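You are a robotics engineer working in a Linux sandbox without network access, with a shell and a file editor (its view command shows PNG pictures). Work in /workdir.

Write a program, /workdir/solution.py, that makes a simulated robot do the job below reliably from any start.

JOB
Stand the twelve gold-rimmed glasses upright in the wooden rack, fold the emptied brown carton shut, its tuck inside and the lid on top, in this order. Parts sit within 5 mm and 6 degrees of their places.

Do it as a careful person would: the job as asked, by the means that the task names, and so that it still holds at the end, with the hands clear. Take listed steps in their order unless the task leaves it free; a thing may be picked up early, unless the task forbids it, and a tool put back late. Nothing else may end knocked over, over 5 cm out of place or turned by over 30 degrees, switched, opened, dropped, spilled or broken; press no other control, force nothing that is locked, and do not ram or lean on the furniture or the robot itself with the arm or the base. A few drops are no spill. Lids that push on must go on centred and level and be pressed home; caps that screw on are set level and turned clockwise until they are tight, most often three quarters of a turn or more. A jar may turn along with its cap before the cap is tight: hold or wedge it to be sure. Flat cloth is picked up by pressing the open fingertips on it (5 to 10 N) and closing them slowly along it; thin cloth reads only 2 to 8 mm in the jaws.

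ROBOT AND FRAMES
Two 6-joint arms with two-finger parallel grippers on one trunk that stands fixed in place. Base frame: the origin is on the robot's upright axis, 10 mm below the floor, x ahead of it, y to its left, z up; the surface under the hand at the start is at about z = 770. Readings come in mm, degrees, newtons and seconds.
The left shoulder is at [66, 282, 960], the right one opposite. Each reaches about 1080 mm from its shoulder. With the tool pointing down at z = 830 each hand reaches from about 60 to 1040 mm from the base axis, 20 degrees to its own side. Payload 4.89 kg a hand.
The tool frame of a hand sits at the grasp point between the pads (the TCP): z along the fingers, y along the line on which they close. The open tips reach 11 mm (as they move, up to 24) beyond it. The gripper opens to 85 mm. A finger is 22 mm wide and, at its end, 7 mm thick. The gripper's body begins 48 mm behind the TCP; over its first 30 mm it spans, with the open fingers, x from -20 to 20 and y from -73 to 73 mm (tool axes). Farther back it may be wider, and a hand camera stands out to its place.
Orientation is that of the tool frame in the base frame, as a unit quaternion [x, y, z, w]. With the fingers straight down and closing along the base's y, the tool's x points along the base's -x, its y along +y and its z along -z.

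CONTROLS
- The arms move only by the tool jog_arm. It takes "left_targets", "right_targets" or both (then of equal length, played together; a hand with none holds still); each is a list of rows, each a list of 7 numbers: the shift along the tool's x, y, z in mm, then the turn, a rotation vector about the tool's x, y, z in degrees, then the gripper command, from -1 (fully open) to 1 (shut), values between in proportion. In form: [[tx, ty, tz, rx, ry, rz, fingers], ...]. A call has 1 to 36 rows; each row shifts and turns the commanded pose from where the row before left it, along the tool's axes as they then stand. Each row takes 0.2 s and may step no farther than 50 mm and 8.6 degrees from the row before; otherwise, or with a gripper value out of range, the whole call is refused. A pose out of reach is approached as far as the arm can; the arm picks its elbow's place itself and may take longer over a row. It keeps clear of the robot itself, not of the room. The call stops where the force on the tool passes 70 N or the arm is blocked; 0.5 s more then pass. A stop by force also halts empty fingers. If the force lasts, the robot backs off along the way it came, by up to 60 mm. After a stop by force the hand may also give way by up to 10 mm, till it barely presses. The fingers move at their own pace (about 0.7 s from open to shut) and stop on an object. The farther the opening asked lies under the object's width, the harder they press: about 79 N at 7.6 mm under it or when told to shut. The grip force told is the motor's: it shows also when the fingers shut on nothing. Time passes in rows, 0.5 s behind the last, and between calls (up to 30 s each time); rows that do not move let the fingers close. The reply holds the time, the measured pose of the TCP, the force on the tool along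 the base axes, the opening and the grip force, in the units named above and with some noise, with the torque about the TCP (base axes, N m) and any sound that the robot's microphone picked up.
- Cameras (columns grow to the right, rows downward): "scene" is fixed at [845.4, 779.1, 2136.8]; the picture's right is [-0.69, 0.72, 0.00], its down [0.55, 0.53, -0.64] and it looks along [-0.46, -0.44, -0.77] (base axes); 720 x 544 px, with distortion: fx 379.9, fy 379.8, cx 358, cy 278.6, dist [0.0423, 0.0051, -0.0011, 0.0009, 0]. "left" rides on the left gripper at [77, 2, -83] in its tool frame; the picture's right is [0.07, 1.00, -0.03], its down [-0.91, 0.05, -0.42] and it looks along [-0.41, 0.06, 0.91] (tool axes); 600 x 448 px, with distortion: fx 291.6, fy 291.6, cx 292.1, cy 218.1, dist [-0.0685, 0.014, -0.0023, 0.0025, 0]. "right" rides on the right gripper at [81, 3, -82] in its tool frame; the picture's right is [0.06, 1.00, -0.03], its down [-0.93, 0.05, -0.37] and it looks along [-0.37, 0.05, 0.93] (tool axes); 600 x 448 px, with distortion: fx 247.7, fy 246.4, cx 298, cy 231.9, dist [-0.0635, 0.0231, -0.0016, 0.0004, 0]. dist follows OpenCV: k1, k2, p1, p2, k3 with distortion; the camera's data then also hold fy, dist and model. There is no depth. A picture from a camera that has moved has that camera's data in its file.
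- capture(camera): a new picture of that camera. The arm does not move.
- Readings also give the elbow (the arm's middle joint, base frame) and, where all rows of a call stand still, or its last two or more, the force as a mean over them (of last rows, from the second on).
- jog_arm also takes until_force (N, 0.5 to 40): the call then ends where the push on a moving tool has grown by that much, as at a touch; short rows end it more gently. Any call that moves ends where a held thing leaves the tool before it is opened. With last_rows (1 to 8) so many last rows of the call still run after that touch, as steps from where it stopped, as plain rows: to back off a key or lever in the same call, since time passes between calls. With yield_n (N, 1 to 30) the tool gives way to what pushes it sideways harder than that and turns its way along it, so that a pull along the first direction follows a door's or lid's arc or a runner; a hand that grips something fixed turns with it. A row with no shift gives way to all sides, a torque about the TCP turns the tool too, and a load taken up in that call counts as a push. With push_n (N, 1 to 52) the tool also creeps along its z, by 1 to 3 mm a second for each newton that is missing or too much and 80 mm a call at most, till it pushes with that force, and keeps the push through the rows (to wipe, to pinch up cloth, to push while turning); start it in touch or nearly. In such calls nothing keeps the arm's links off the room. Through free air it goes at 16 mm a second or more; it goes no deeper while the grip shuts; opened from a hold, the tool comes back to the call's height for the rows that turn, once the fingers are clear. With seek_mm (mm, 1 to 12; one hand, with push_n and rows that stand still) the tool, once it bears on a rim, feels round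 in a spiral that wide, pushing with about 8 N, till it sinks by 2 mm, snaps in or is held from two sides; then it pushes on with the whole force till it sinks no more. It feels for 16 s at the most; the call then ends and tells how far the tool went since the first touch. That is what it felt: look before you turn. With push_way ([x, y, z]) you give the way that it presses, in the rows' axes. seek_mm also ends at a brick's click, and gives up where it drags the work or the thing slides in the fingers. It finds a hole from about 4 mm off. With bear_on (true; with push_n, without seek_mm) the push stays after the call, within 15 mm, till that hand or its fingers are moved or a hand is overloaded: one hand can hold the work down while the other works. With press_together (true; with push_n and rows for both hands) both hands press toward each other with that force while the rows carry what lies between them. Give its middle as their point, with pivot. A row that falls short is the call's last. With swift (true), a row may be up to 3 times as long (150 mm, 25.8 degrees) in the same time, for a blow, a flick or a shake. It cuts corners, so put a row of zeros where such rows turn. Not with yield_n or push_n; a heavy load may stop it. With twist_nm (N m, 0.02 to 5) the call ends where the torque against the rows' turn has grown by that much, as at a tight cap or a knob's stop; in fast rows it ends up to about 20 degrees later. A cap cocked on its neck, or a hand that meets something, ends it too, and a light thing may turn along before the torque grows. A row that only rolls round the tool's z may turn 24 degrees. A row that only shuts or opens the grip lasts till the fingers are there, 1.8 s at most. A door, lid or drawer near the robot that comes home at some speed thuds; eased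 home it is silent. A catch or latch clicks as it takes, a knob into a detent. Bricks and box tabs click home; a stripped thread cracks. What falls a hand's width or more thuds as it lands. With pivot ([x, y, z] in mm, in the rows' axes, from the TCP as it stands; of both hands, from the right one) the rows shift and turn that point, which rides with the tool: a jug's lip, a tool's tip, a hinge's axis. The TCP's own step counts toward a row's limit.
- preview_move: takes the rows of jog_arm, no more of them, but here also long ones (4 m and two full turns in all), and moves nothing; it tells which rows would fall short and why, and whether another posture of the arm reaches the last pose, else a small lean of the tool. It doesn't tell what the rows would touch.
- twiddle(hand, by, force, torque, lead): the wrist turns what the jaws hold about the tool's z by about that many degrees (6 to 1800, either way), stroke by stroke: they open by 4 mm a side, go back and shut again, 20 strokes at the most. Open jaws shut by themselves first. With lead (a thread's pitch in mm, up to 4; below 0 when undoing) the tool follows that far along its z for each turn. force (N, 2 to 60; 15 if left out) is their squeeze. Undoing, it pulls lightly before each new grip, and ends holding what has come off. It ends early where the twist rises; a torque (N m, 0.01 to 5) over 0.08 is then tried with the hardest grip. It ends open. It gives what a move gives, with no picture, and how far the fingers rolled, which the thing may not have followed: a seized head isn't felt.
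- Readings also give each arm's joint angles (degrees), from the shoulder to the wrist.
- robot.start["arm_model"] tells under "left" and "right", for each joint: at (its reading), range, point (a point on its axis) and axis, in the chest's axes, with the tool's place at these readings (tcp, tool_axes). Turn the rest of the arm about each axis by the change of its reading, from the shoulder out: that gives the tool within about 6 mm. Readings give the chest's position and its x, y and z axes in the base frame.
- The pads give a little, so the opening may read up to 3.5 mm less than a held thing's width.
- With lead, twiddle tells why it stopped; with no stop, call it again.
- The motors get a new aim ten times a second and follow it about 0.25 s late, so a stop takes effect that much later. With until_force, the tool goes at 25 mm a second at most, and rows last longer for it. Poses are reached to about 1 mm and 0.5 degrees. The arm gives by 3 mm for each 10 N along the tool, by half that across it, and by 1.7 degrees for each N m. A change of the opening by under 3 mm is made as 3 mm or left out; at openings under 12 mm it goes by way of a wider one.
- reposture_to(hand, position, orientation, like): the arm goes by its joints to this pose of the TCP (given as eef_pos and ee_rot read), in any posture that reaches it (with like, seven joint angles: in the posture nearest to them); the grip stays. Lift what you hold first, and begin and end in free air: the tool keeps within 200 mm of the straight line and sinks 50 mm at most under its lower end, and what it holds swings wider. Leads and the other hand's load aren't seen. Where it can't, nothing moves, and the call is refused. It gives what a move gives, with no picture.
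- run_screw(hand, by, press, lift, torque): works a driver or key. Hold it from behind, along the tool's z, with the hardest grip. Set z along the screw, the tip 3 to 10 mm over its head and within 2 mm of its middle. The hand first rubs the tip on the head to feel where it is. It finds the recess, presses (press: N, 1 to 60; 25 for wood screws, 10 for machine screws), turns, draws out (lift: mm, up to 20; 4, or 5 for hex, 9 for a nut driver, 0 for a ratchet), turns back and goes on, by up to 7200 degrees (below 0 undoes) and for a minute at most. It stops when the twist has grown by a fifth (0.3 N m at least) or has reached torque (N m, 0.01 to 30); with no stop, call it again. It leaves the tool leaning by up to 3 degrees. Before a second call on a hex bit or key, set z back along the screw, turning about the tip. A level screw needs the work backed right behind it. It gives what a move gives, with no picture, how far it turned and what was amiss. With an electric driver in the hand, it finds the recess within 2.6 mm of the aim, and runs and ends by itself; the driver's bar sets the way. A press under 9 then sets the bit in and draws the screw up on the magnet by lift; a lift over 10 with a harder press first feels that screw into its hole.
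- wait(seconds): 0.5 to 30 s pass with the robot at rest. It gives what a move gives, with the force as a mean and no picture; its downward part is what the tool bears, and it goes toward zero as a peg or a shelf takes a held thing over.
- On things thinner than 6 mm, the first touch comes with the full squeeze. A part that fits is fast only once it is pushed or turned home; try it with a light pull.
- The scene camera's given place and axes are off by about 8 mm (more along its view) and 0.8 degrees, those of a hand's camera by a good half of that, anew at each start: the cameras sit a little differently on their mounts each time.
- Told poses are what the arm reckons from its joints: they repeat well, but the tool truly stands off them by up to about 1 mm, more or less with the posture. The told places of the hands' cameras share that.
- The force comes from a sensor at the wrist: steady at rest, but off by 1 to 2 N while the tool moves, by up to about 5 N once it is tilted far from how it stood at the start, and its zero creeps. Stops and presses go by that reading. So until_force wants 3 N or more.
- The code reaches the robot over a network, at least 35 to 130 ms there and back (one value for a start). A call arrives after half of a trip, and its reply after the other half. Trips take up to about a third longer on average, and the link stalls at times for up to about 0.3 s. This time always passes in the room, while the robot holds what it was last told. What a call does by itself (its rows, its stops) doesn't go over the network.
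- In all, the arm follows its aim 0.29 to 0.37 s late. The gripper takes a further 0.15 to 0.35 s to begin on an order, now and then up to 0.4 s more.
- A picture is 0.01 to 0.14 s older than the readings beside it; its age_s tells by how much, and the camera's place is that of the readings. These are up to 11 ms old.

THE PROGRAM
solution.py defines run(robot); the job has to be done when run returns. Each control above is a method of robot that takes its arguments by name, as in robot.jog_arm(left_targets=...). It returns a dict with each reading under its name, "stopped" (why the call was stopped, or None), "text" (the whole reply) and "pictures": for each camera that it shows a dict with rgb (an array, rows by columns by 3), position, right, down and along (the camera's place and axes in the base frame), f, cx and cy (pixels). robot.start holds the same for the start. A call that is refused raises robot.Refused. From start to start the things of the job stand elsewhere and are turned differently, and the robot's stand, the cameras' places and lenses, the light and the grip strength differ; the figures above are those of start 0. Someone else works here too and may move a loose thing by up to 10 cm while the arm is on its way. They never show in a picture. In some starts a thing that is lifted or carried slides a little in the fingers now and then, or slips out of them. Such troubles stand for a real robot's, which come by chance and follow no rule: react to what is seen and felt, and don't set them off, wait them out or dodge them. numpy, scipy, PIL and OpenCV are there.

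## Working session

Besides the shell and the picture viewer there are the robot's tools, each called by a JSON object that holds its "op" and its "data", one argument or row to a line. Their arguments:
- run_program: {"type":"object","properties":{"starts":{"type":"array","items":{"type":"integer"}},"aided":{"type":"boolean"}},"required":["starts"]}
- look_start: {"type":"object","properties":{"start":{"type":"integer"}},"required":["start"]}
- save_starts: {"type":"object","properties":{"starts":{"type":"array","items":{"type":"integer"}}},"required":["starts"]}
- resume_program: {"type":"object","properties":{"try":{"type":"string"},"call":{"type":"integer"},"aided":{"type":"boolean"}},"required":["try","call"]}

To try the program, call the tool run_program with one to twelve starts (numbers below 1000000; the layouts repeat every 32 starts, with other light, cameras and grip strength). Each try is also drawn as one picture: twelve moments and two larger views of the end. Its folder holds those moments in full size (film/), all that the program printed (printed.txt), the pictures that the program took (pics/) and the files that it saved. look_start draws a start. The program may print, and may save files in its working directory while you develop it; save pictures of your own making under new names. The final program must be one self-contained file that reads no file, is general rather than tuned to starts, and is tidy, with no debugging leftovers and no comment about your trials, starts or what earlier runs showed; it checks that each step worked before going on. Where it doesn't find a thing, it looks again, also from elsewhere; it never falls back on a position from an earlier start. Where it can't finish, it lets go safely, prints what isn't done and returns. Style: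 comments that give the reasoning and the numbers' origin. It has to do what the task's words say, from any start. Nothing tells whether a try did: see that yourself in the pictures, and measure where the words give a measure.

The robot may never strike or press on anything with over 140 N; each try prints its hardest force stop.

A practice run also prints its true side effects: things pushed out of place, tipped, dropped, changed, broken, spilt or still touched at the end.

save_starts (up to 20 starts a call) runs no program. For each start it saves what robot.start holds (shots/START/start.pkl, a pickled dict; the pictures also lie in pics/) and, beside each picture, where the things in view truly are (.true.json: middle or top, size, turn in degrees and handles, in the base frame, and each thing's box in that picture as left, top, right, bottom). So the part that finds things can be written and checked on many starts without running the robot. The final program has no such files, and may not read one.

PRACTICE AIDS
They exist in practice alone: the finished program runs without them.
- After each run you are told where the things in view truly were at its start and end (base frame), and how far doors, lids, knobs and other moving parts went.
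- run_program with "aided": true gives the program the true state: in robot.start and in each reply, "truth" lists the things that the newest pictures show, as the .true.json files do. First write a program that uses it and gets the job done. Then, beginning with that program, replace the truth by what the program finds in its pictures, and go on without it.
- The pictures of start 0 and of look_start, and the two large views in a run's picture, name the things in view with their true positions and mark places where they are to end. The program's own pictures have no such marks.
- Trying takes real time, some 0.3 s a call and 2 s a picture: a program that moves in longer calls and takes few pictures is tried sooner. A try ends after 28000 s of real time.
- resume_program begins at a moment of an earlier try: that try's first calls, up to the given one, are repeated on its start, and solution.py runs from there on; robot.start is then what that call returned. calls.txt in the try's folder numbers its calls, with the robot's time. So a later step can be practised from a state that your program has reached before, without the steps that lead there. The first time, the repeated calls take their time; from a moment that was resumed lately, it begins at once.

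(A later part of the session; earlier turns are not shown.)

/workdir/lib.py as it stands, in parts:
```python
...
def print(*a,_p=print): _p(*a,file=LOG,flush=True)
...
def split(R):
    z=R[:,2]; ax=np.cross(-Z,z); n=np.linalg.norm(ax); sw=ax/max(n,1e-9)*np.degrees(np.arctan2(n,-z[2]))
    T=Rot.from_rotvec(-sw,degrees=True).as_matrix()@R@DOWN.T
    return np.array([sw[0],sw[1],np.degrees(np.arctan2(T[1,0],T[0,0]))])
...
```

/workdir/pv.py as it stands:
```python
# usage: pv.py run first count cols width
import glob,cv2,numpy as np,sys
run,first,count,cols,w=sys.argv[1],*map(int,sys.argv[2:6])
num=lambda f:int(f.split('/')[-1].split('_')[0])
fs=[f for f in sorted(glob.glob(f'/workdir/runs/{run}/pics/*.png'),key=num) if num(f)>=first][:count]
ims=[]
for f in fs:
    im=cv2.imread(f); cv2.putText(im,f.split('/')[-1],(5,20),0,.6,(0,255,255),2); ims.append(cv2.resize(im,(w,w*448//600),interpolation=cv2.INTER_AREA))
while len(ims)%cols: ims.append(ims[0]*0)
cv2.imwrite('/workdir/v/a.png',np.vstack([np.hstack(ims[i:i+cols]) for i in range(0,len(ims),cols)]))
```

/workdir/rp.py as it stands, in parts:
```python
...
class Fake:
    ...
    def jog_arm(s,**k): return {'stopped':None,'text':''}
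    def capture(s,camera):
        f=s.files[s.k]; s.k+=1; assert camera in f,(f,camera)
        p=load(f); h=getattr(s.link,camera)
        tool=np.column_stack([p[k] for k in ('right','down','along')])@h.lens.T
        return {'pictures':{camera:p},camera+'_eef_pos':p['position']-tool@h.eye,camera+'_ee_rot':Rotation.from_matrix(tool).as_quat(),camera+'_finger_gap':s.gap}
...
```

```bash
cd /workdir && ls runs/125_start244/pics/*.png | tail -26 | xargs -n1 basename | tr '\n' ' '; n=$(ls runs/125_start244/pics/*.png | tail -25 | head -1 | xargs basename | cut -d_ -f1); python3 pv.py 125_start244 $n 25 5 380; sed -n '355,410p' runs/125_start244/calls.txt | tr '\n' ';'
```

```text
374_right.png 377_left.png 390_right.png 395_right.png 403_right.png 406_left.png 411_right.png 420_left.png 441_right.png 443_right.png 446_left.png 449_left.png 455_right.png 464_left.png 477_right.png 479_right.png 482_left.png 485_left.png 490_right.png 500_left.png 512_right.png 514_right.png 518_left.png 521_left.png 526_right.png 535_left.png 355 757.1 s jog_arm;356 760.9 s jog_arm;357 761.0 s capture;358 762.5 s jog_arm;359 765.1 s jog_arm;360 770.2 s jog_arm;361 773.7 s jog_arm;362 773.7 s capture;363 775.4 s jog_arm;364 777.3 s jog_arm;365 779.8 s jog_arm;366 782.2 s jog_arm;367 784.1 s jog_arm;368 785.3 s jog_arm;369 786.6 s jog_arm;370 788.4 s jog_arm;371 788.5 s capture;372 790.2 s jog_arm;373 792.0 s jog_arm;374 799.9 s jog_arm;375 807.8 s jog_arm;376 815.6 s jog_arm;377 817.5 s jog_arm;378 818.9 s jog_arm;379 822.8 s jog_arm;380 827.4 s jog_arm;381 835.3 s jog_arm;382 843.2 s jog_arm;383 851.0 s jog_arm;384 852.9 s jog_arm;385 854.5 s jog_arm;386 857.8 s jog_arm;387 859.2 s jog_arm;388 862.5 s jog_arm;389 864.8 s jog_arm;390 864.8 s capture;391 867.6 s jog_arm;392 867.6 s capture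;393 871.6 s jog_arm;394 873.6 s jog_arm;395 873.7 s capture;396 875.6 s jog_arm;397 879.1 s jog_arm;398 879.2 s capture;399 880.7 s jog_arm;400 883.5 s jog_arm;401 885.0 s jog_arm;402 888.4 s jog_arm;403 888.5 s capture;404 890.2 s jog_arm;405 892.1 s jog_arm;406 894.5 s jog_arm;407 897.8 s jog_arm;408 900.5 s jog_arm;409 901.8 s jog_arm;410 903.0 s jog_arm;
```

View /workdir/v/a.png

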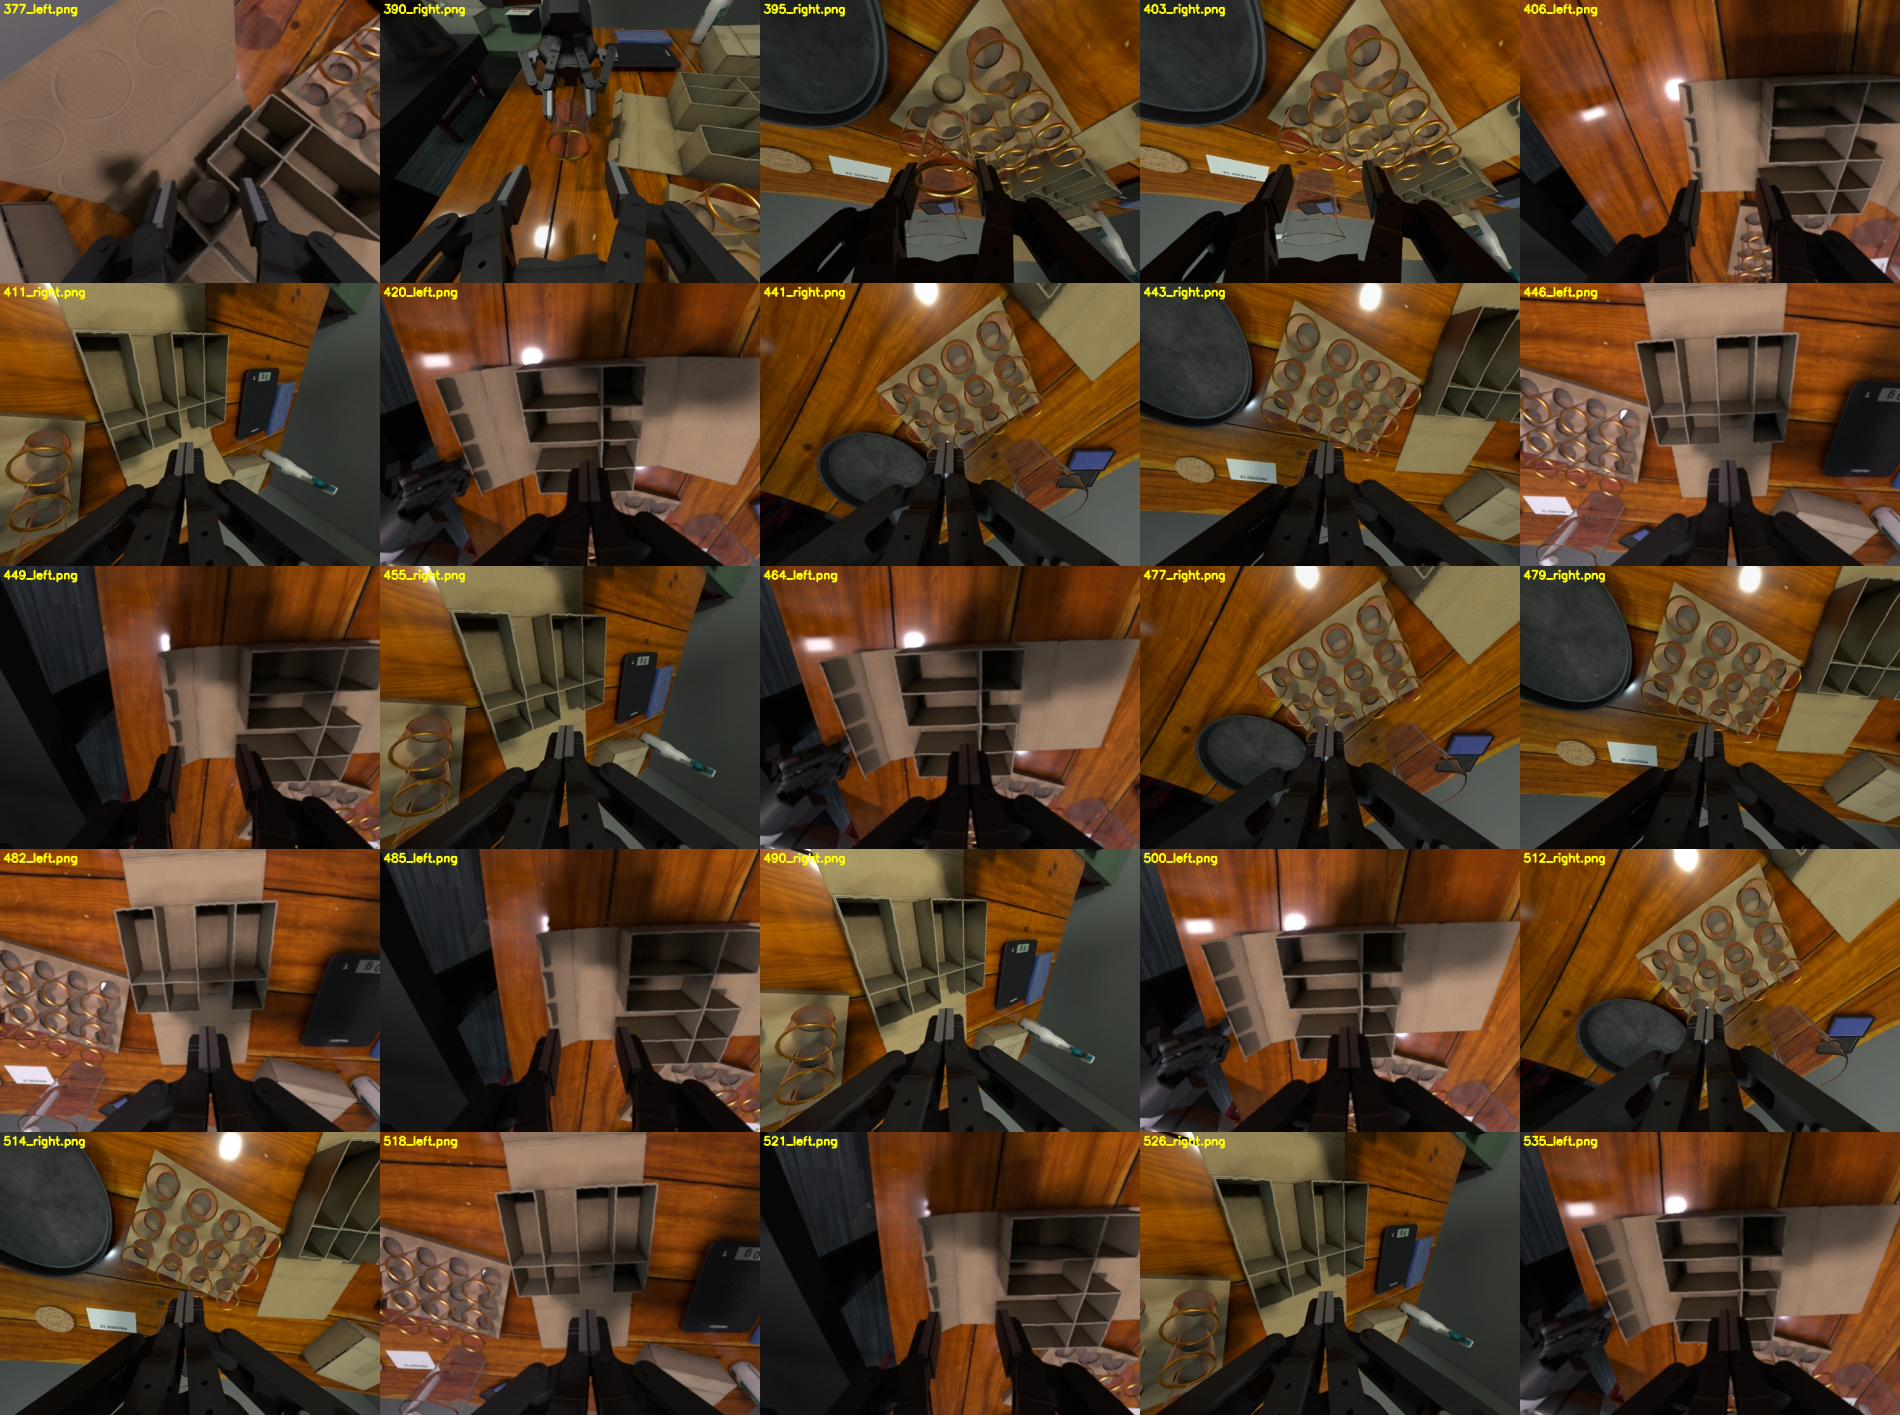

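View /workdir/runs/125_start244/film.png

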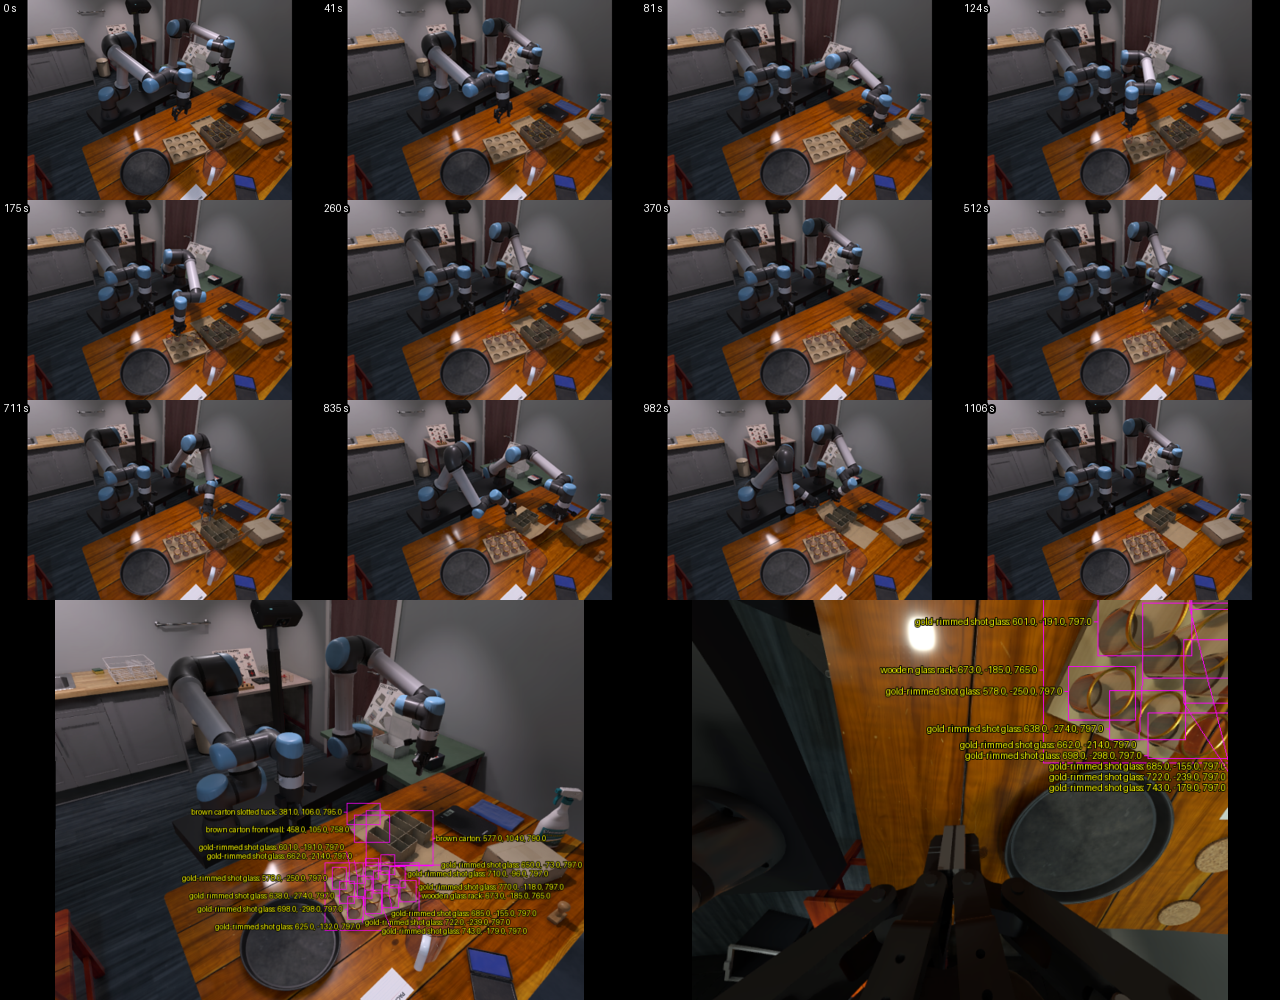

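```bash
cd /workdir && sed -n '410,424p' runs/125_start244/calls.txt | tr '\n' ';'; cat > solution.py <<'EOF'
def run(robot):
    s = robot.start
    for h in ("left", "right"):
        print(h, [s[h + "_" + k] for k in ("eef_pos", "ee_rot", "force", "finger_gap")])
    print(s["text"][-300:])
    T = {}
    for c in ("scene", "left", "right"):
        T.update({t['name']: t for t in robot.capture(camera=c)["truth"] if 'brown' in t['name']})
    for n, t in T.items(): print(n, t['centre'], t.get('now'), t.get('yaw'), t.get('tilt'), t.get('foot_top_z'))
EOF
```

```text
410 903.0 s jog_arm;411 904.9 s jog_arm;412 904.9 s capture;413 906.6 s jog_arm;414 908.5 s jog_arm;415 916.4 s jog_arm;416 924.3 s jog_arm;417 932.1 s jog_arm;418 934.0 s jog_arm;419 935.6 s jog_arm;420 939.0 s jog_arm;421 940.5 s jog_arm;422 943.9 s jog_arm;423 946.2 s jog_arm;424 946.3 s capture;
```

{"op": "resume_program", "data": {
  "try": "125_start244",
  "call": 384,
  "aided": true
}}

```text
start 244: the program ran to its end; ended at 853 s after 3 calls; force stops 0; side effects: dozen carton lid is still touched; dozen carton flap is still touched; picture: runs/126_start244/film.png
truly, at the start (base frame, mm): wooden glass rack middle [673.0, -185.0, 765.0], turned -112.0 degrees; gold-rimmed shot glass middle [844.0, 137.0, 791.0], turned -104.0 degrees; gold-rimmed shot glass middle [831.0, 85.0, 791.0], turned -104.0 degrees; gold-rimmed shot glass middle [818.0, 33.0, 791.0], turned -104.0 degrees; gold-rimmed shot glass middle [805.0, -18.0, 791.0], turned -104.0 degrees; gold-rimmed shot glass middle [791.0, 151.0, 791.0], turned -104.0 degrees; gold-rimmed shot glass middle [778.0, 99.0, 791.0], turned -104.0 degrees; gold-rimmed shot glass middle [765.0, 47.0, 791.0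], turned -104.0 degrees; gold-rimmed shot glass middle [752.0, -5.0, 791.0], turned -104.0 degrees; gold-rimmed shot glass middle [737.0, 164.0, 791.0], turned -104.0 degrees; gold-rimmed shot glass middle [724.0, 112.0, 791.0], turned -104.0 degrees; gold-rimmed shot glass middle [711.0, 60.0, 791.0], turned -104.0 degrees; gold-rimmed shot glass middle [698.0, 9.0, 791.0], turned -104.0 degrees; brown carton middle [771.0, 73.0, 790.0], turned -104.0 degrees; kitchen scale tare button middle [618.0, 368.0, 775.0], slid to -0.0 (shut 0.0, open 2.0); measuring jug middle [909.0, -232.0, 828.0], turned -68.0 degrees
truly, at the end (base frame, mm): wooden glass rack middle [673.0, -185.0, 765.0], turned -112.0 degrees; gold-rimmed shot glass middle [685.0, -155.0, 797.0], turned -103.0 degrees; gold-rimmed shot glass middle [638.0, -274.0, 797.0], turned 27.0 degrees; gold-rimmed shot glass middle [578.0, -250.0, 797.0], turned -104.0 degrees; gold-rimmed shot glass middle [662.0, -214.0, 797.0], turned 36.0 degrees; gold-rimmed shot glass middle [698.0, -298.0, 797.0], turned 28.0 degrees; gold-rimmed shot glass middle [710.0, -96.0, 797.0], turned -102.0 degrees; gold-rimmed shot glass middle [722.0, -239.0, 797.0], turned 27.0 degrees; gold-rimmed shot glass middle [601.0, -191.0, 797.0], turned -102.0 degrees; gold-rimmed shot glass middle [625.0, -132.0, 797.0], turned -103.0 degrees; gold-rimmed shot glass middle [743.0, -179.0, 797.0], turned 25.0 degrees; gold-rimmed shot glass middle [650.0, -73.0, 797.0], turned -104.0 degrees; gold-rimmed shot glass middle [770.0, -118.0, 797.0], turned 33.0 degrees; brown carton middle [599.0, 105.0, 790.0], turned -90.0 degrees; brown carton top flap middle [541.0, 105.0, 827.0], turned to -0.0 degrees (shut 0.0, open 100.0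); brown carton slotted tuck middle [568.0, 105.0, 817.0], turned to 2.7 degrees (shut 0.0, open 80.0)
truly, parts that move: kitchen scale tare button slides from 0 (shut) to 2 (open) mm: -0 at the start, -0 to -0 on the way, -0 at the end; brown carton lid turns from 0 (shut) to 100 (open) degrees: 60 at the start, 60 to 60.7 on the way, 60.7 at the end; brown carton slotted tuck turns from 0 (shut) to 80 (open) degrees: 40 at the start, -0.9 to 40.2 on the way, 2.7 at the end; brown carton back wall turns from 0 (shut) to 90 (open) degrees: 40.2 at the start, 40.2 to 42.6 on the way, 42.6 at the end; brown carton front wall turns from 0 (shut) to 90 (open) degrees: 90 at the start, 90 to 90 on the way, 90 at the end; brown carton top flap turns from 0 (shut) to 100 (open) degrees: 87.1 at the start, -0 to 91.3 on the way, -0 at the end
left [[589.7, 194.2, 859.8], [0.692, 0.688, -0.155, 0.154], [-3.7, -1.0, 14.6], 0.0]
right [[540.8, 65.6, 848.5], [0.119, 0.928, 0.341, 0.088], [-2.5, 1.5, 14.4], 0.0]
ight_grasp_force: 51.5
right_joint angles: [24.3, 33.9, 0.0, 115.1, 181.2, 62.8, 47.0]
right_elbow: [273.0, -316.1, 1313.1]
left joints allow a turn about the tool's z of: [80.0, -260.0]
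chest position: [-0.7, -0.0, 959.9]
chest axes: [[1.0, 0.0, 0.0007], [0.0, 1.0, 0.0001], [-0.0007, -0.0001, 1.0]]
brown carton [599.0, 105.0, 790.0] None -90.0 0 [756.0, 824.0]
brown carton top flap [541.0, 105.0, 827.0] -0.0 None None None
brown carton slotted tuck [568.0, 105.0, 817.0] 2.7 None None None
```

```bash
cd /workdir && cp solution.py /tmp/peek.py && cp /tmp/final_124.py solution.py
```

```text
(no output)
```

```bash
cd /workdir && python3 - <<'EOF'
import cv2,numpy as np,glob
num=lambda f:int(f.split('/')[-1].split('_')[0])
fs=sorted(glob.glob('runs/126_start244/pics/*.png'),key=num)[-3:]; print(fs)
ims=[cv2.imread(f) for f in fs]
ims[0]=cv2.resize(ims[0][250:399,350:550],(600,448),interpolation=cv2.INTER_CUBIC)
cv2.imwrite('v/a.png',np.hstack(ims))
EOF
for f in runs/{096,101,105,109,117}_*/log.txt; do grep -A1 "press<fold_lid" $f | grep lowest | awk '{printf "%s ",$2}'; done; echo; for f in runs/{096,101,105,109,117}_*/log.txt; do grep -A1 "bear_down<press<fold_flap" $f | grep lowest | awk '{printf "%s ",$2}'; done; echo; grep "fold_lid" runs/117_start221/log.txt | cut -c1-170
```

```text
['runs/126_start244/pics/437_scene.png', 'runs/126_start244/pics/438_left.png', 'runs/126_start244/pics/439_right.png']
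70.8 70.7 70.5 70.2 70.8 70.6 70.2 69.8 71.9 70.3 70.3 70.4 72.1 70.2 71.0 70.6 70.4 
66.1 65.2 66.7 66.4 65.2 65.5 65.6 64.7 66.3 66.0 66.0 66.5 65.8 65.7 65.7 65.5 66.1 
== fold_lid () after call 313
c314  l t705 arrive<fold_lid<fold<work [641.3 190.2 992. ] e [ -0.6  -0.  -10.6] F [-0.8 -0.3  0.6] gap 0.0   
c315  l t709 feel<fold_lid<fold<work [927.4 273.7 885.1] e [0.3 1.7 0.1] F [-1.1 -0.5  1. ] gap 0.0   
c316  l t714 feel<fold_lid<fold<work [926.8 273.4 785.9] e [-0.3  1.4  0.9] F [-0.8 -0.2  1.3] gap 0.0   
c317  l t722 bear_down<press<fold_lid<fold<work [847.1 272.6 881. ] e [247.4  -8.3  17.9] F [-0.5  0.3  0.4] gap 0.0   
c318  l t730 bear_down<press<fold_lid<fold<work [720.3 274.3 916.6] e [120.6  -6.6  53.5] F [ 0.  -0.1  0.4] gap 0.0  thud 
c319  l t738 bear_down<press<fold_lid<fold<work [599.7 281.5 863.3] e [0.  0.6 0.2] F [ 0.7 -1.   0.4] gap 0.0   
c320  l t740 bear_down<press<fold_lid<fold<work [599.5 281.7 859.7] e [-0.2  0.8 -3.4] F [-4.  -2.4 13.9] gap 0.0  thud 
c321  r t743 look_at<fold_lid<fold<work [ 611.6   87.9 1008.4] e [ -0.5   2.  -10.6] F [-1.4  0.6 -0.2] gap 0.0   
c322 CAP 63 right look<look_at<fold_lid<fold<work C[615,191,793]-90/0 stuck=2.0 clid=-0.0
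```

View /workdir/v/a.png

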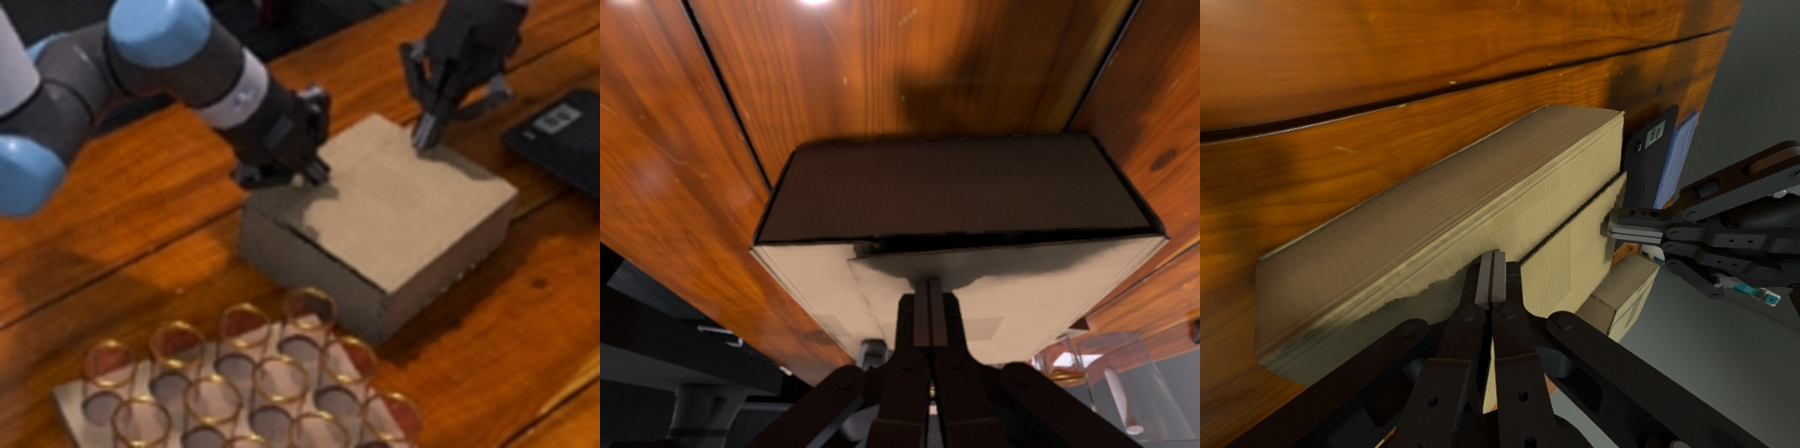

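```bash
cd /workdir && cat > solution.py <<'EOF'
import numpy as np
from scipy.spatial.transform import Rotation
def run(robot):
    s = robot.start
    def show(s):
        for h in ("left", "right"):
            print(h, [s[h + "_" + k] for k in ("eef_pos", "ee_rot", "force")])
    show(s)
    if s["t"] < 900:
        up = np.array([0, 0, 10.]) @ Rotation.from_quat(s["right_ee_rot"]).as_matrix()
        show(robot.jog_arm(right_targets=[[*up, 0, 0, 0, 1]] * 4))
    T = {}
    for c in ("scene", "left", "right"):
        T.update({t['name']: t for t in robot.capture(camera=c)["truth"] if 'brown' in t['name']})
    for n, t in T.items(): print(n, t['centre'], t.get('now'), t.get('yaw'), t.get('tilt'), t.get('foot_top_z'))
EOF
```

```text
(no output)
```

{"op": "resume_program", "data": {
  "try": "125_start244",
  "call": 384,
  "aided": true
}}

```text
start 244: the program ran to its end; ended at 855 s after 4 calls; force stops 0; side effects: dozen carton lid is still touched; picture: runs/127_start244/film.png
truly, at the start (base frame, mm): wooden glass rack middle [673.0, -185.0, 765.0], turned -112.0 degrees; gold-rimmed shot glass middle [844.0, 137.0, 791.0], turned -104.0 degrees; gold-rimmed shot glass middle [831.0, 85.0, 791.0], turned -104.0 degrees; gold-rimmed shot glass middle [818.0, 33.0, 791.0], turned -104.0 degrees; gold-rimmed shot glass middle [805.0, -18.0, 791.0], turned -104.0 degrees; gold-rimmed shot glass middle [791.0, 151.0, 791.0], turned -104.0 degrees; gold-rimmed shot glass middle [778.0, 99.0, 791.0], turned -104.0 degrees; gold-rimmed shot glass middle [765.0, 47.0, 791.0], turned -104.0 degrees; gold-rimmed shot glass middle [752.0, -5.0, 791.0], turned -104.0 degrees; gold-rimmed shot glass middle [737.0, 164.0, 791.0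], turned -104.0 degrees; gold-rimmed shot glass middle [724.0, 112.0, 791.0], turned -104.0 degrees; gold-rimmed shot glass middle [711.0, 60.0, 791.0], turned -104.0 degrees; gold-rimmed shot glass middle [698.0, 9.0, 791.0], turned -104.0 degrees; brown carton middle [771.0, 73.0, 790.0], turned -104.0 degrees; kitchen scale tare button middle [618.0, 368.0, 775.0], slid to -0.0 (shut 0.0, open 2.0); measuring jug middle [909.0, -232.0, 828.0], turned -68.0 degrees
truly, at the end (base frame, mm): wooden glass rack middle [673.0, -185.0, 765.0], turned -112.0 degrees; gold-rimmed shot glass middle [685.0, -155.0, 797.0], turned -103.0 degrees; gold-rimmed shot glass middle [638.0, -274.0, 797.0], turned 27.0 degrees; gold-rimmed shot glass middle [578.0, -250.0, 797.0], turned -104.0 degrees; gold-rimmed shot glass middle [662.0, -214.0, 797.0], turned 36.0 degrees; gold-rimmed shot glass middle [698.0, -298.0, 797.0], turned 28.0 degrees; gold-rimmed shot glass middle [710.0, -96.0, 797.0], turned -102.0 degrees; gold-rimmed shot glass middle [722.0, -239.0, 797.0], turned 27.0 degrees; gold-rimmed shot glass middle [601.0, -191.0, 797.0], turned -102.0 degrees; gold-rimmed shot glass middle [625.0, -132.0, 797.0], turned -103.0 degrees; gold-rimmed shot glass middle [743.0, -179.0, 797.0], turned 25.0 degrees; gold-rimmed shot glass middle [650.0, -73.0, 797.0], turned -104.0 degrees; gold-rimmed shot glass middle [770.0, -118.0, 797.0], turned 33.0 degrees; brown carton middle [599.0, 105.0, 790.0], turned -90.0 degrees; brown carton top flap middle [540.0, 105.0, 827.0], turned to -0.0 degrees (shut 0.0, open 100.0); brown carton slotted tuck middle [567.0, 105.0, 817.0], turned to 2.7 degrees (shut 0.0, open 80.0)
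truly, parts that move: kitchen scale tare button slides from 0 (shut) to 2 (open) mm: -0 at the start, -0 to -0 on the way, -0 at the end; brown carton top flap turns from 0 (shut) to 100 (open) degrees: -0 at the start, -0 to -0 on the way, -0 at the end; brown carton slotted tuck turns from 0 (shut) to 80 (open) degrees: 2.7 at the start, 2.7 to 2.7 on the way, 2.7 at the end
left [[589.7, 194.2, 859.8], [0.692, 0.688, -0.155, 0.154], [-3.7, -1.0, 14.6]]
right [[540.8, 65.6, 848.5], [0.119, 0.928, 0.341, 0.088], [-2.5, 1.5, 14.4]]
left [[588.8, 194.7, 857.1], [0.693, 0.688, -0.155, 0.152], [-6.7, 0.5, 15.4]]
right [[540.8, 66.0, 880.9], [0.124, 0.929, 0.337, 0.086], [-1.2, 2.3, -0.7]]
brown carton [599.0, 105.0, 790.0] None -90.0 0 [756.0, 824.0]
brown carton top flap [540.0, 105.0, 827.0] -0.0 None None None
brown carton slotted tuck [567.0, 105.0, 817.0] 2.7 None None None
```

{"op": "resume_program", "data": {
  "try": "125_start244",
  "call": 418,
  "aided": true
}}

```text
start 244: the program ran to its end; ended at 934 s after 3 calls; force stops 0; side effects: dozen carton is still touched; dozen carton flap is still touched; dozen carton tuck is still touched; picture: runs/128_start244/film.png
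truly, at the start (base frame, mm): wooden glass rack middle [673.0, -185.0, 765.0], turned -112.0 degrees; gold-rimmed shot glass middle [844.0, 137.0, 791.0], turned -104.0 degrees; gold-rimmed shot glass middle [831.0, 85.0, 791.0], turned -104.0 degrees; gold-rimmed shot glass middle [818.0, 33.0, 791.0], turned -104.0 degrees; gold-rimmed shot glass middle [805.0, -18.0, 791.0], turned -104.0 degrees; gold-rimmed shot glass middle [791.0, 151.0, 791.0], turned -104.0 degrees; gold-rimmed shot glass middle [778.0, 99.0, 791.0], turned -104.0 degrees; gold-rimmed shot glass middle [765.0, 47.0, 791.0], turned -104.0 degrees; gold-rimmed shot glass middle [752.0, -5.0, 791.0], turned -104.0 degrees; gold-rimmed shot glass middle [737.0, 164.0, 791.0], turned -104.0 degrees; gold-rimmed shot glass middle [724.0, 112.0, 791.0], turned -104.0 degrees; gold-rimmed shot glass middle [711.0, 60.0, 791.0], turned -104.0 degrees; gold-rimmed shot glass middle [698.0, 9.0, 791.0], turned -104.0 degrees; brown carton middle [771.0, 73.0, 790.0], turned -104.0 degrees; kitchen scale tare button middle [618.0, 368.0, 775.0], slid to -0.0 (shut 0.0, open 2.0); measuring jug middle [909.0, -232.0, 828.0], turned -68.0 degrees
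truly, at the end (base frame, mm): wooden glass rack middle [673.0, -185.0, 765.0], turned -112.0 degrees; gold-rimmed shot glass middle [685.0, -155.0, 797.0], turned -103.0 degrees; gold-rimmed shot glass middle [638.0, -274.0, 797.0], turned 27.0 degrees; gold-rimmed shot glass middle [578.0, -250.0, 797.0], turned -104.0 degrees; gold-rimmed shot glass middle [662.0, -214.0, 797.0], turned 36.0 degrees; gold-rimmed shot glass middle [698.0, -298.0, 797.0], turned 28.0 degrees; gold-rimmed shot glass middle [710.0, -96.0, 797.0], turned -102.0 degrees; gold-rimmed shot glass middle [722.0, -239.0, 797.0], turned 27.0 degrees; gold-rimmed shot glass middle [601.0, -191.0, 797.0], turned -102.0 degrees; gold-rimmed shot glass middle [625.0, -132.0, 797.0], turned -103.0 degrees; gold-rimmed shot glass middle [743.0, -179.0, 797.0], turned 25.0 degrees; gold-rimmed shot glass middle [650.0, -73.0, 797.0], turned -104.0 degrees; gold-rimmed shot glass middle [770.0, -118.0, 797.0], turned 33.0 degrees; brown carton middle [590.0, 104.0, 789.0], turned -90.0 degrees; brown carton slotted tuck middle [536.0, 104.0, 832.0], turned to -7.9 degrees (shut 0.0, open 80.0); brown carton top flap middle [505.0, 104.0, 831.0], turned to -0.0 degrees (shut 0.0, open 100.0)
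truly, parts that move: kitchen scale tare button slides from 0 (shut) to 2 (open) mm: -0 at the start, -0 to -0 on the way, -0 at the end; brown carton top flap turns from 0 (shut) to 100 (open) degrees: -0 at the start, -0 to 88.9 on the way, -0 at the end; brown carton slotted tuck turns from 0 (shut) to 80 (open) degrees: 2.7 at the start, -10.1 to 2.7 on the way, -7.9 at the end; brown carton back wall turns from 0 (shut) to 90 (open) degrees: 90 at the start, 90 to 90 on the way, 90 at the end; brown carton front wall turns from 0 (shut) to 90 (open) degrees: 90 at the start, 90 to 90 on the way, 90 at the end
left [[620.6, 103.1, 846.4], [0.712, 0.702, 0.003, 0.004], [0.2, 0.4, 14.2]]
right [[532.3, 63.6, 863.1], [0.127, 0.926, 0.343, 0.095], [3.0, 1.6, 14.5]]
brown carton [590.0, 104.0, 789.0] None -90.0 0 [755.0, 823.0]
brown carton slotted tuck [536.0, 104.0, 832.0] -7.9 None None None
brown carton top flap [505.0, 104.0, 831.0] -0.0 None None None
```

{"op": "save_starts", "data": {
  "starts": [244]
}}

```text
shots/244: start.pkl, pics/000_scene.true.json, pics/000_right.true.json, pics/000_left.true.json
```

```bash
cd /workdir && cp /tmp/final_124.py solution.py && cat > three.py <<'EOF'
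import cv2,numpy as np,glob,sys
num=lambda f:int(f.split('/')[-1].split('_')[0])
rows=[]
for d in sys.argv[1:]:
    fs=sorted(glob.glob(f'runs/{d}/pics/*.png'),key=num)[-3:]
    ims=[cv2.imread(f) for f in fs]
    ims[0]=cv2.resize(ims[0][235:414,330:570],(600,448),interpolation=cv2.INTER_CUBIC); rows.append(np.hstack(ims))
cv2.imwrite('v/a.png',np.vstack(rows))
EOF
python3 three.py $(ls runs | tail -2)
```

```text
(no output)
```

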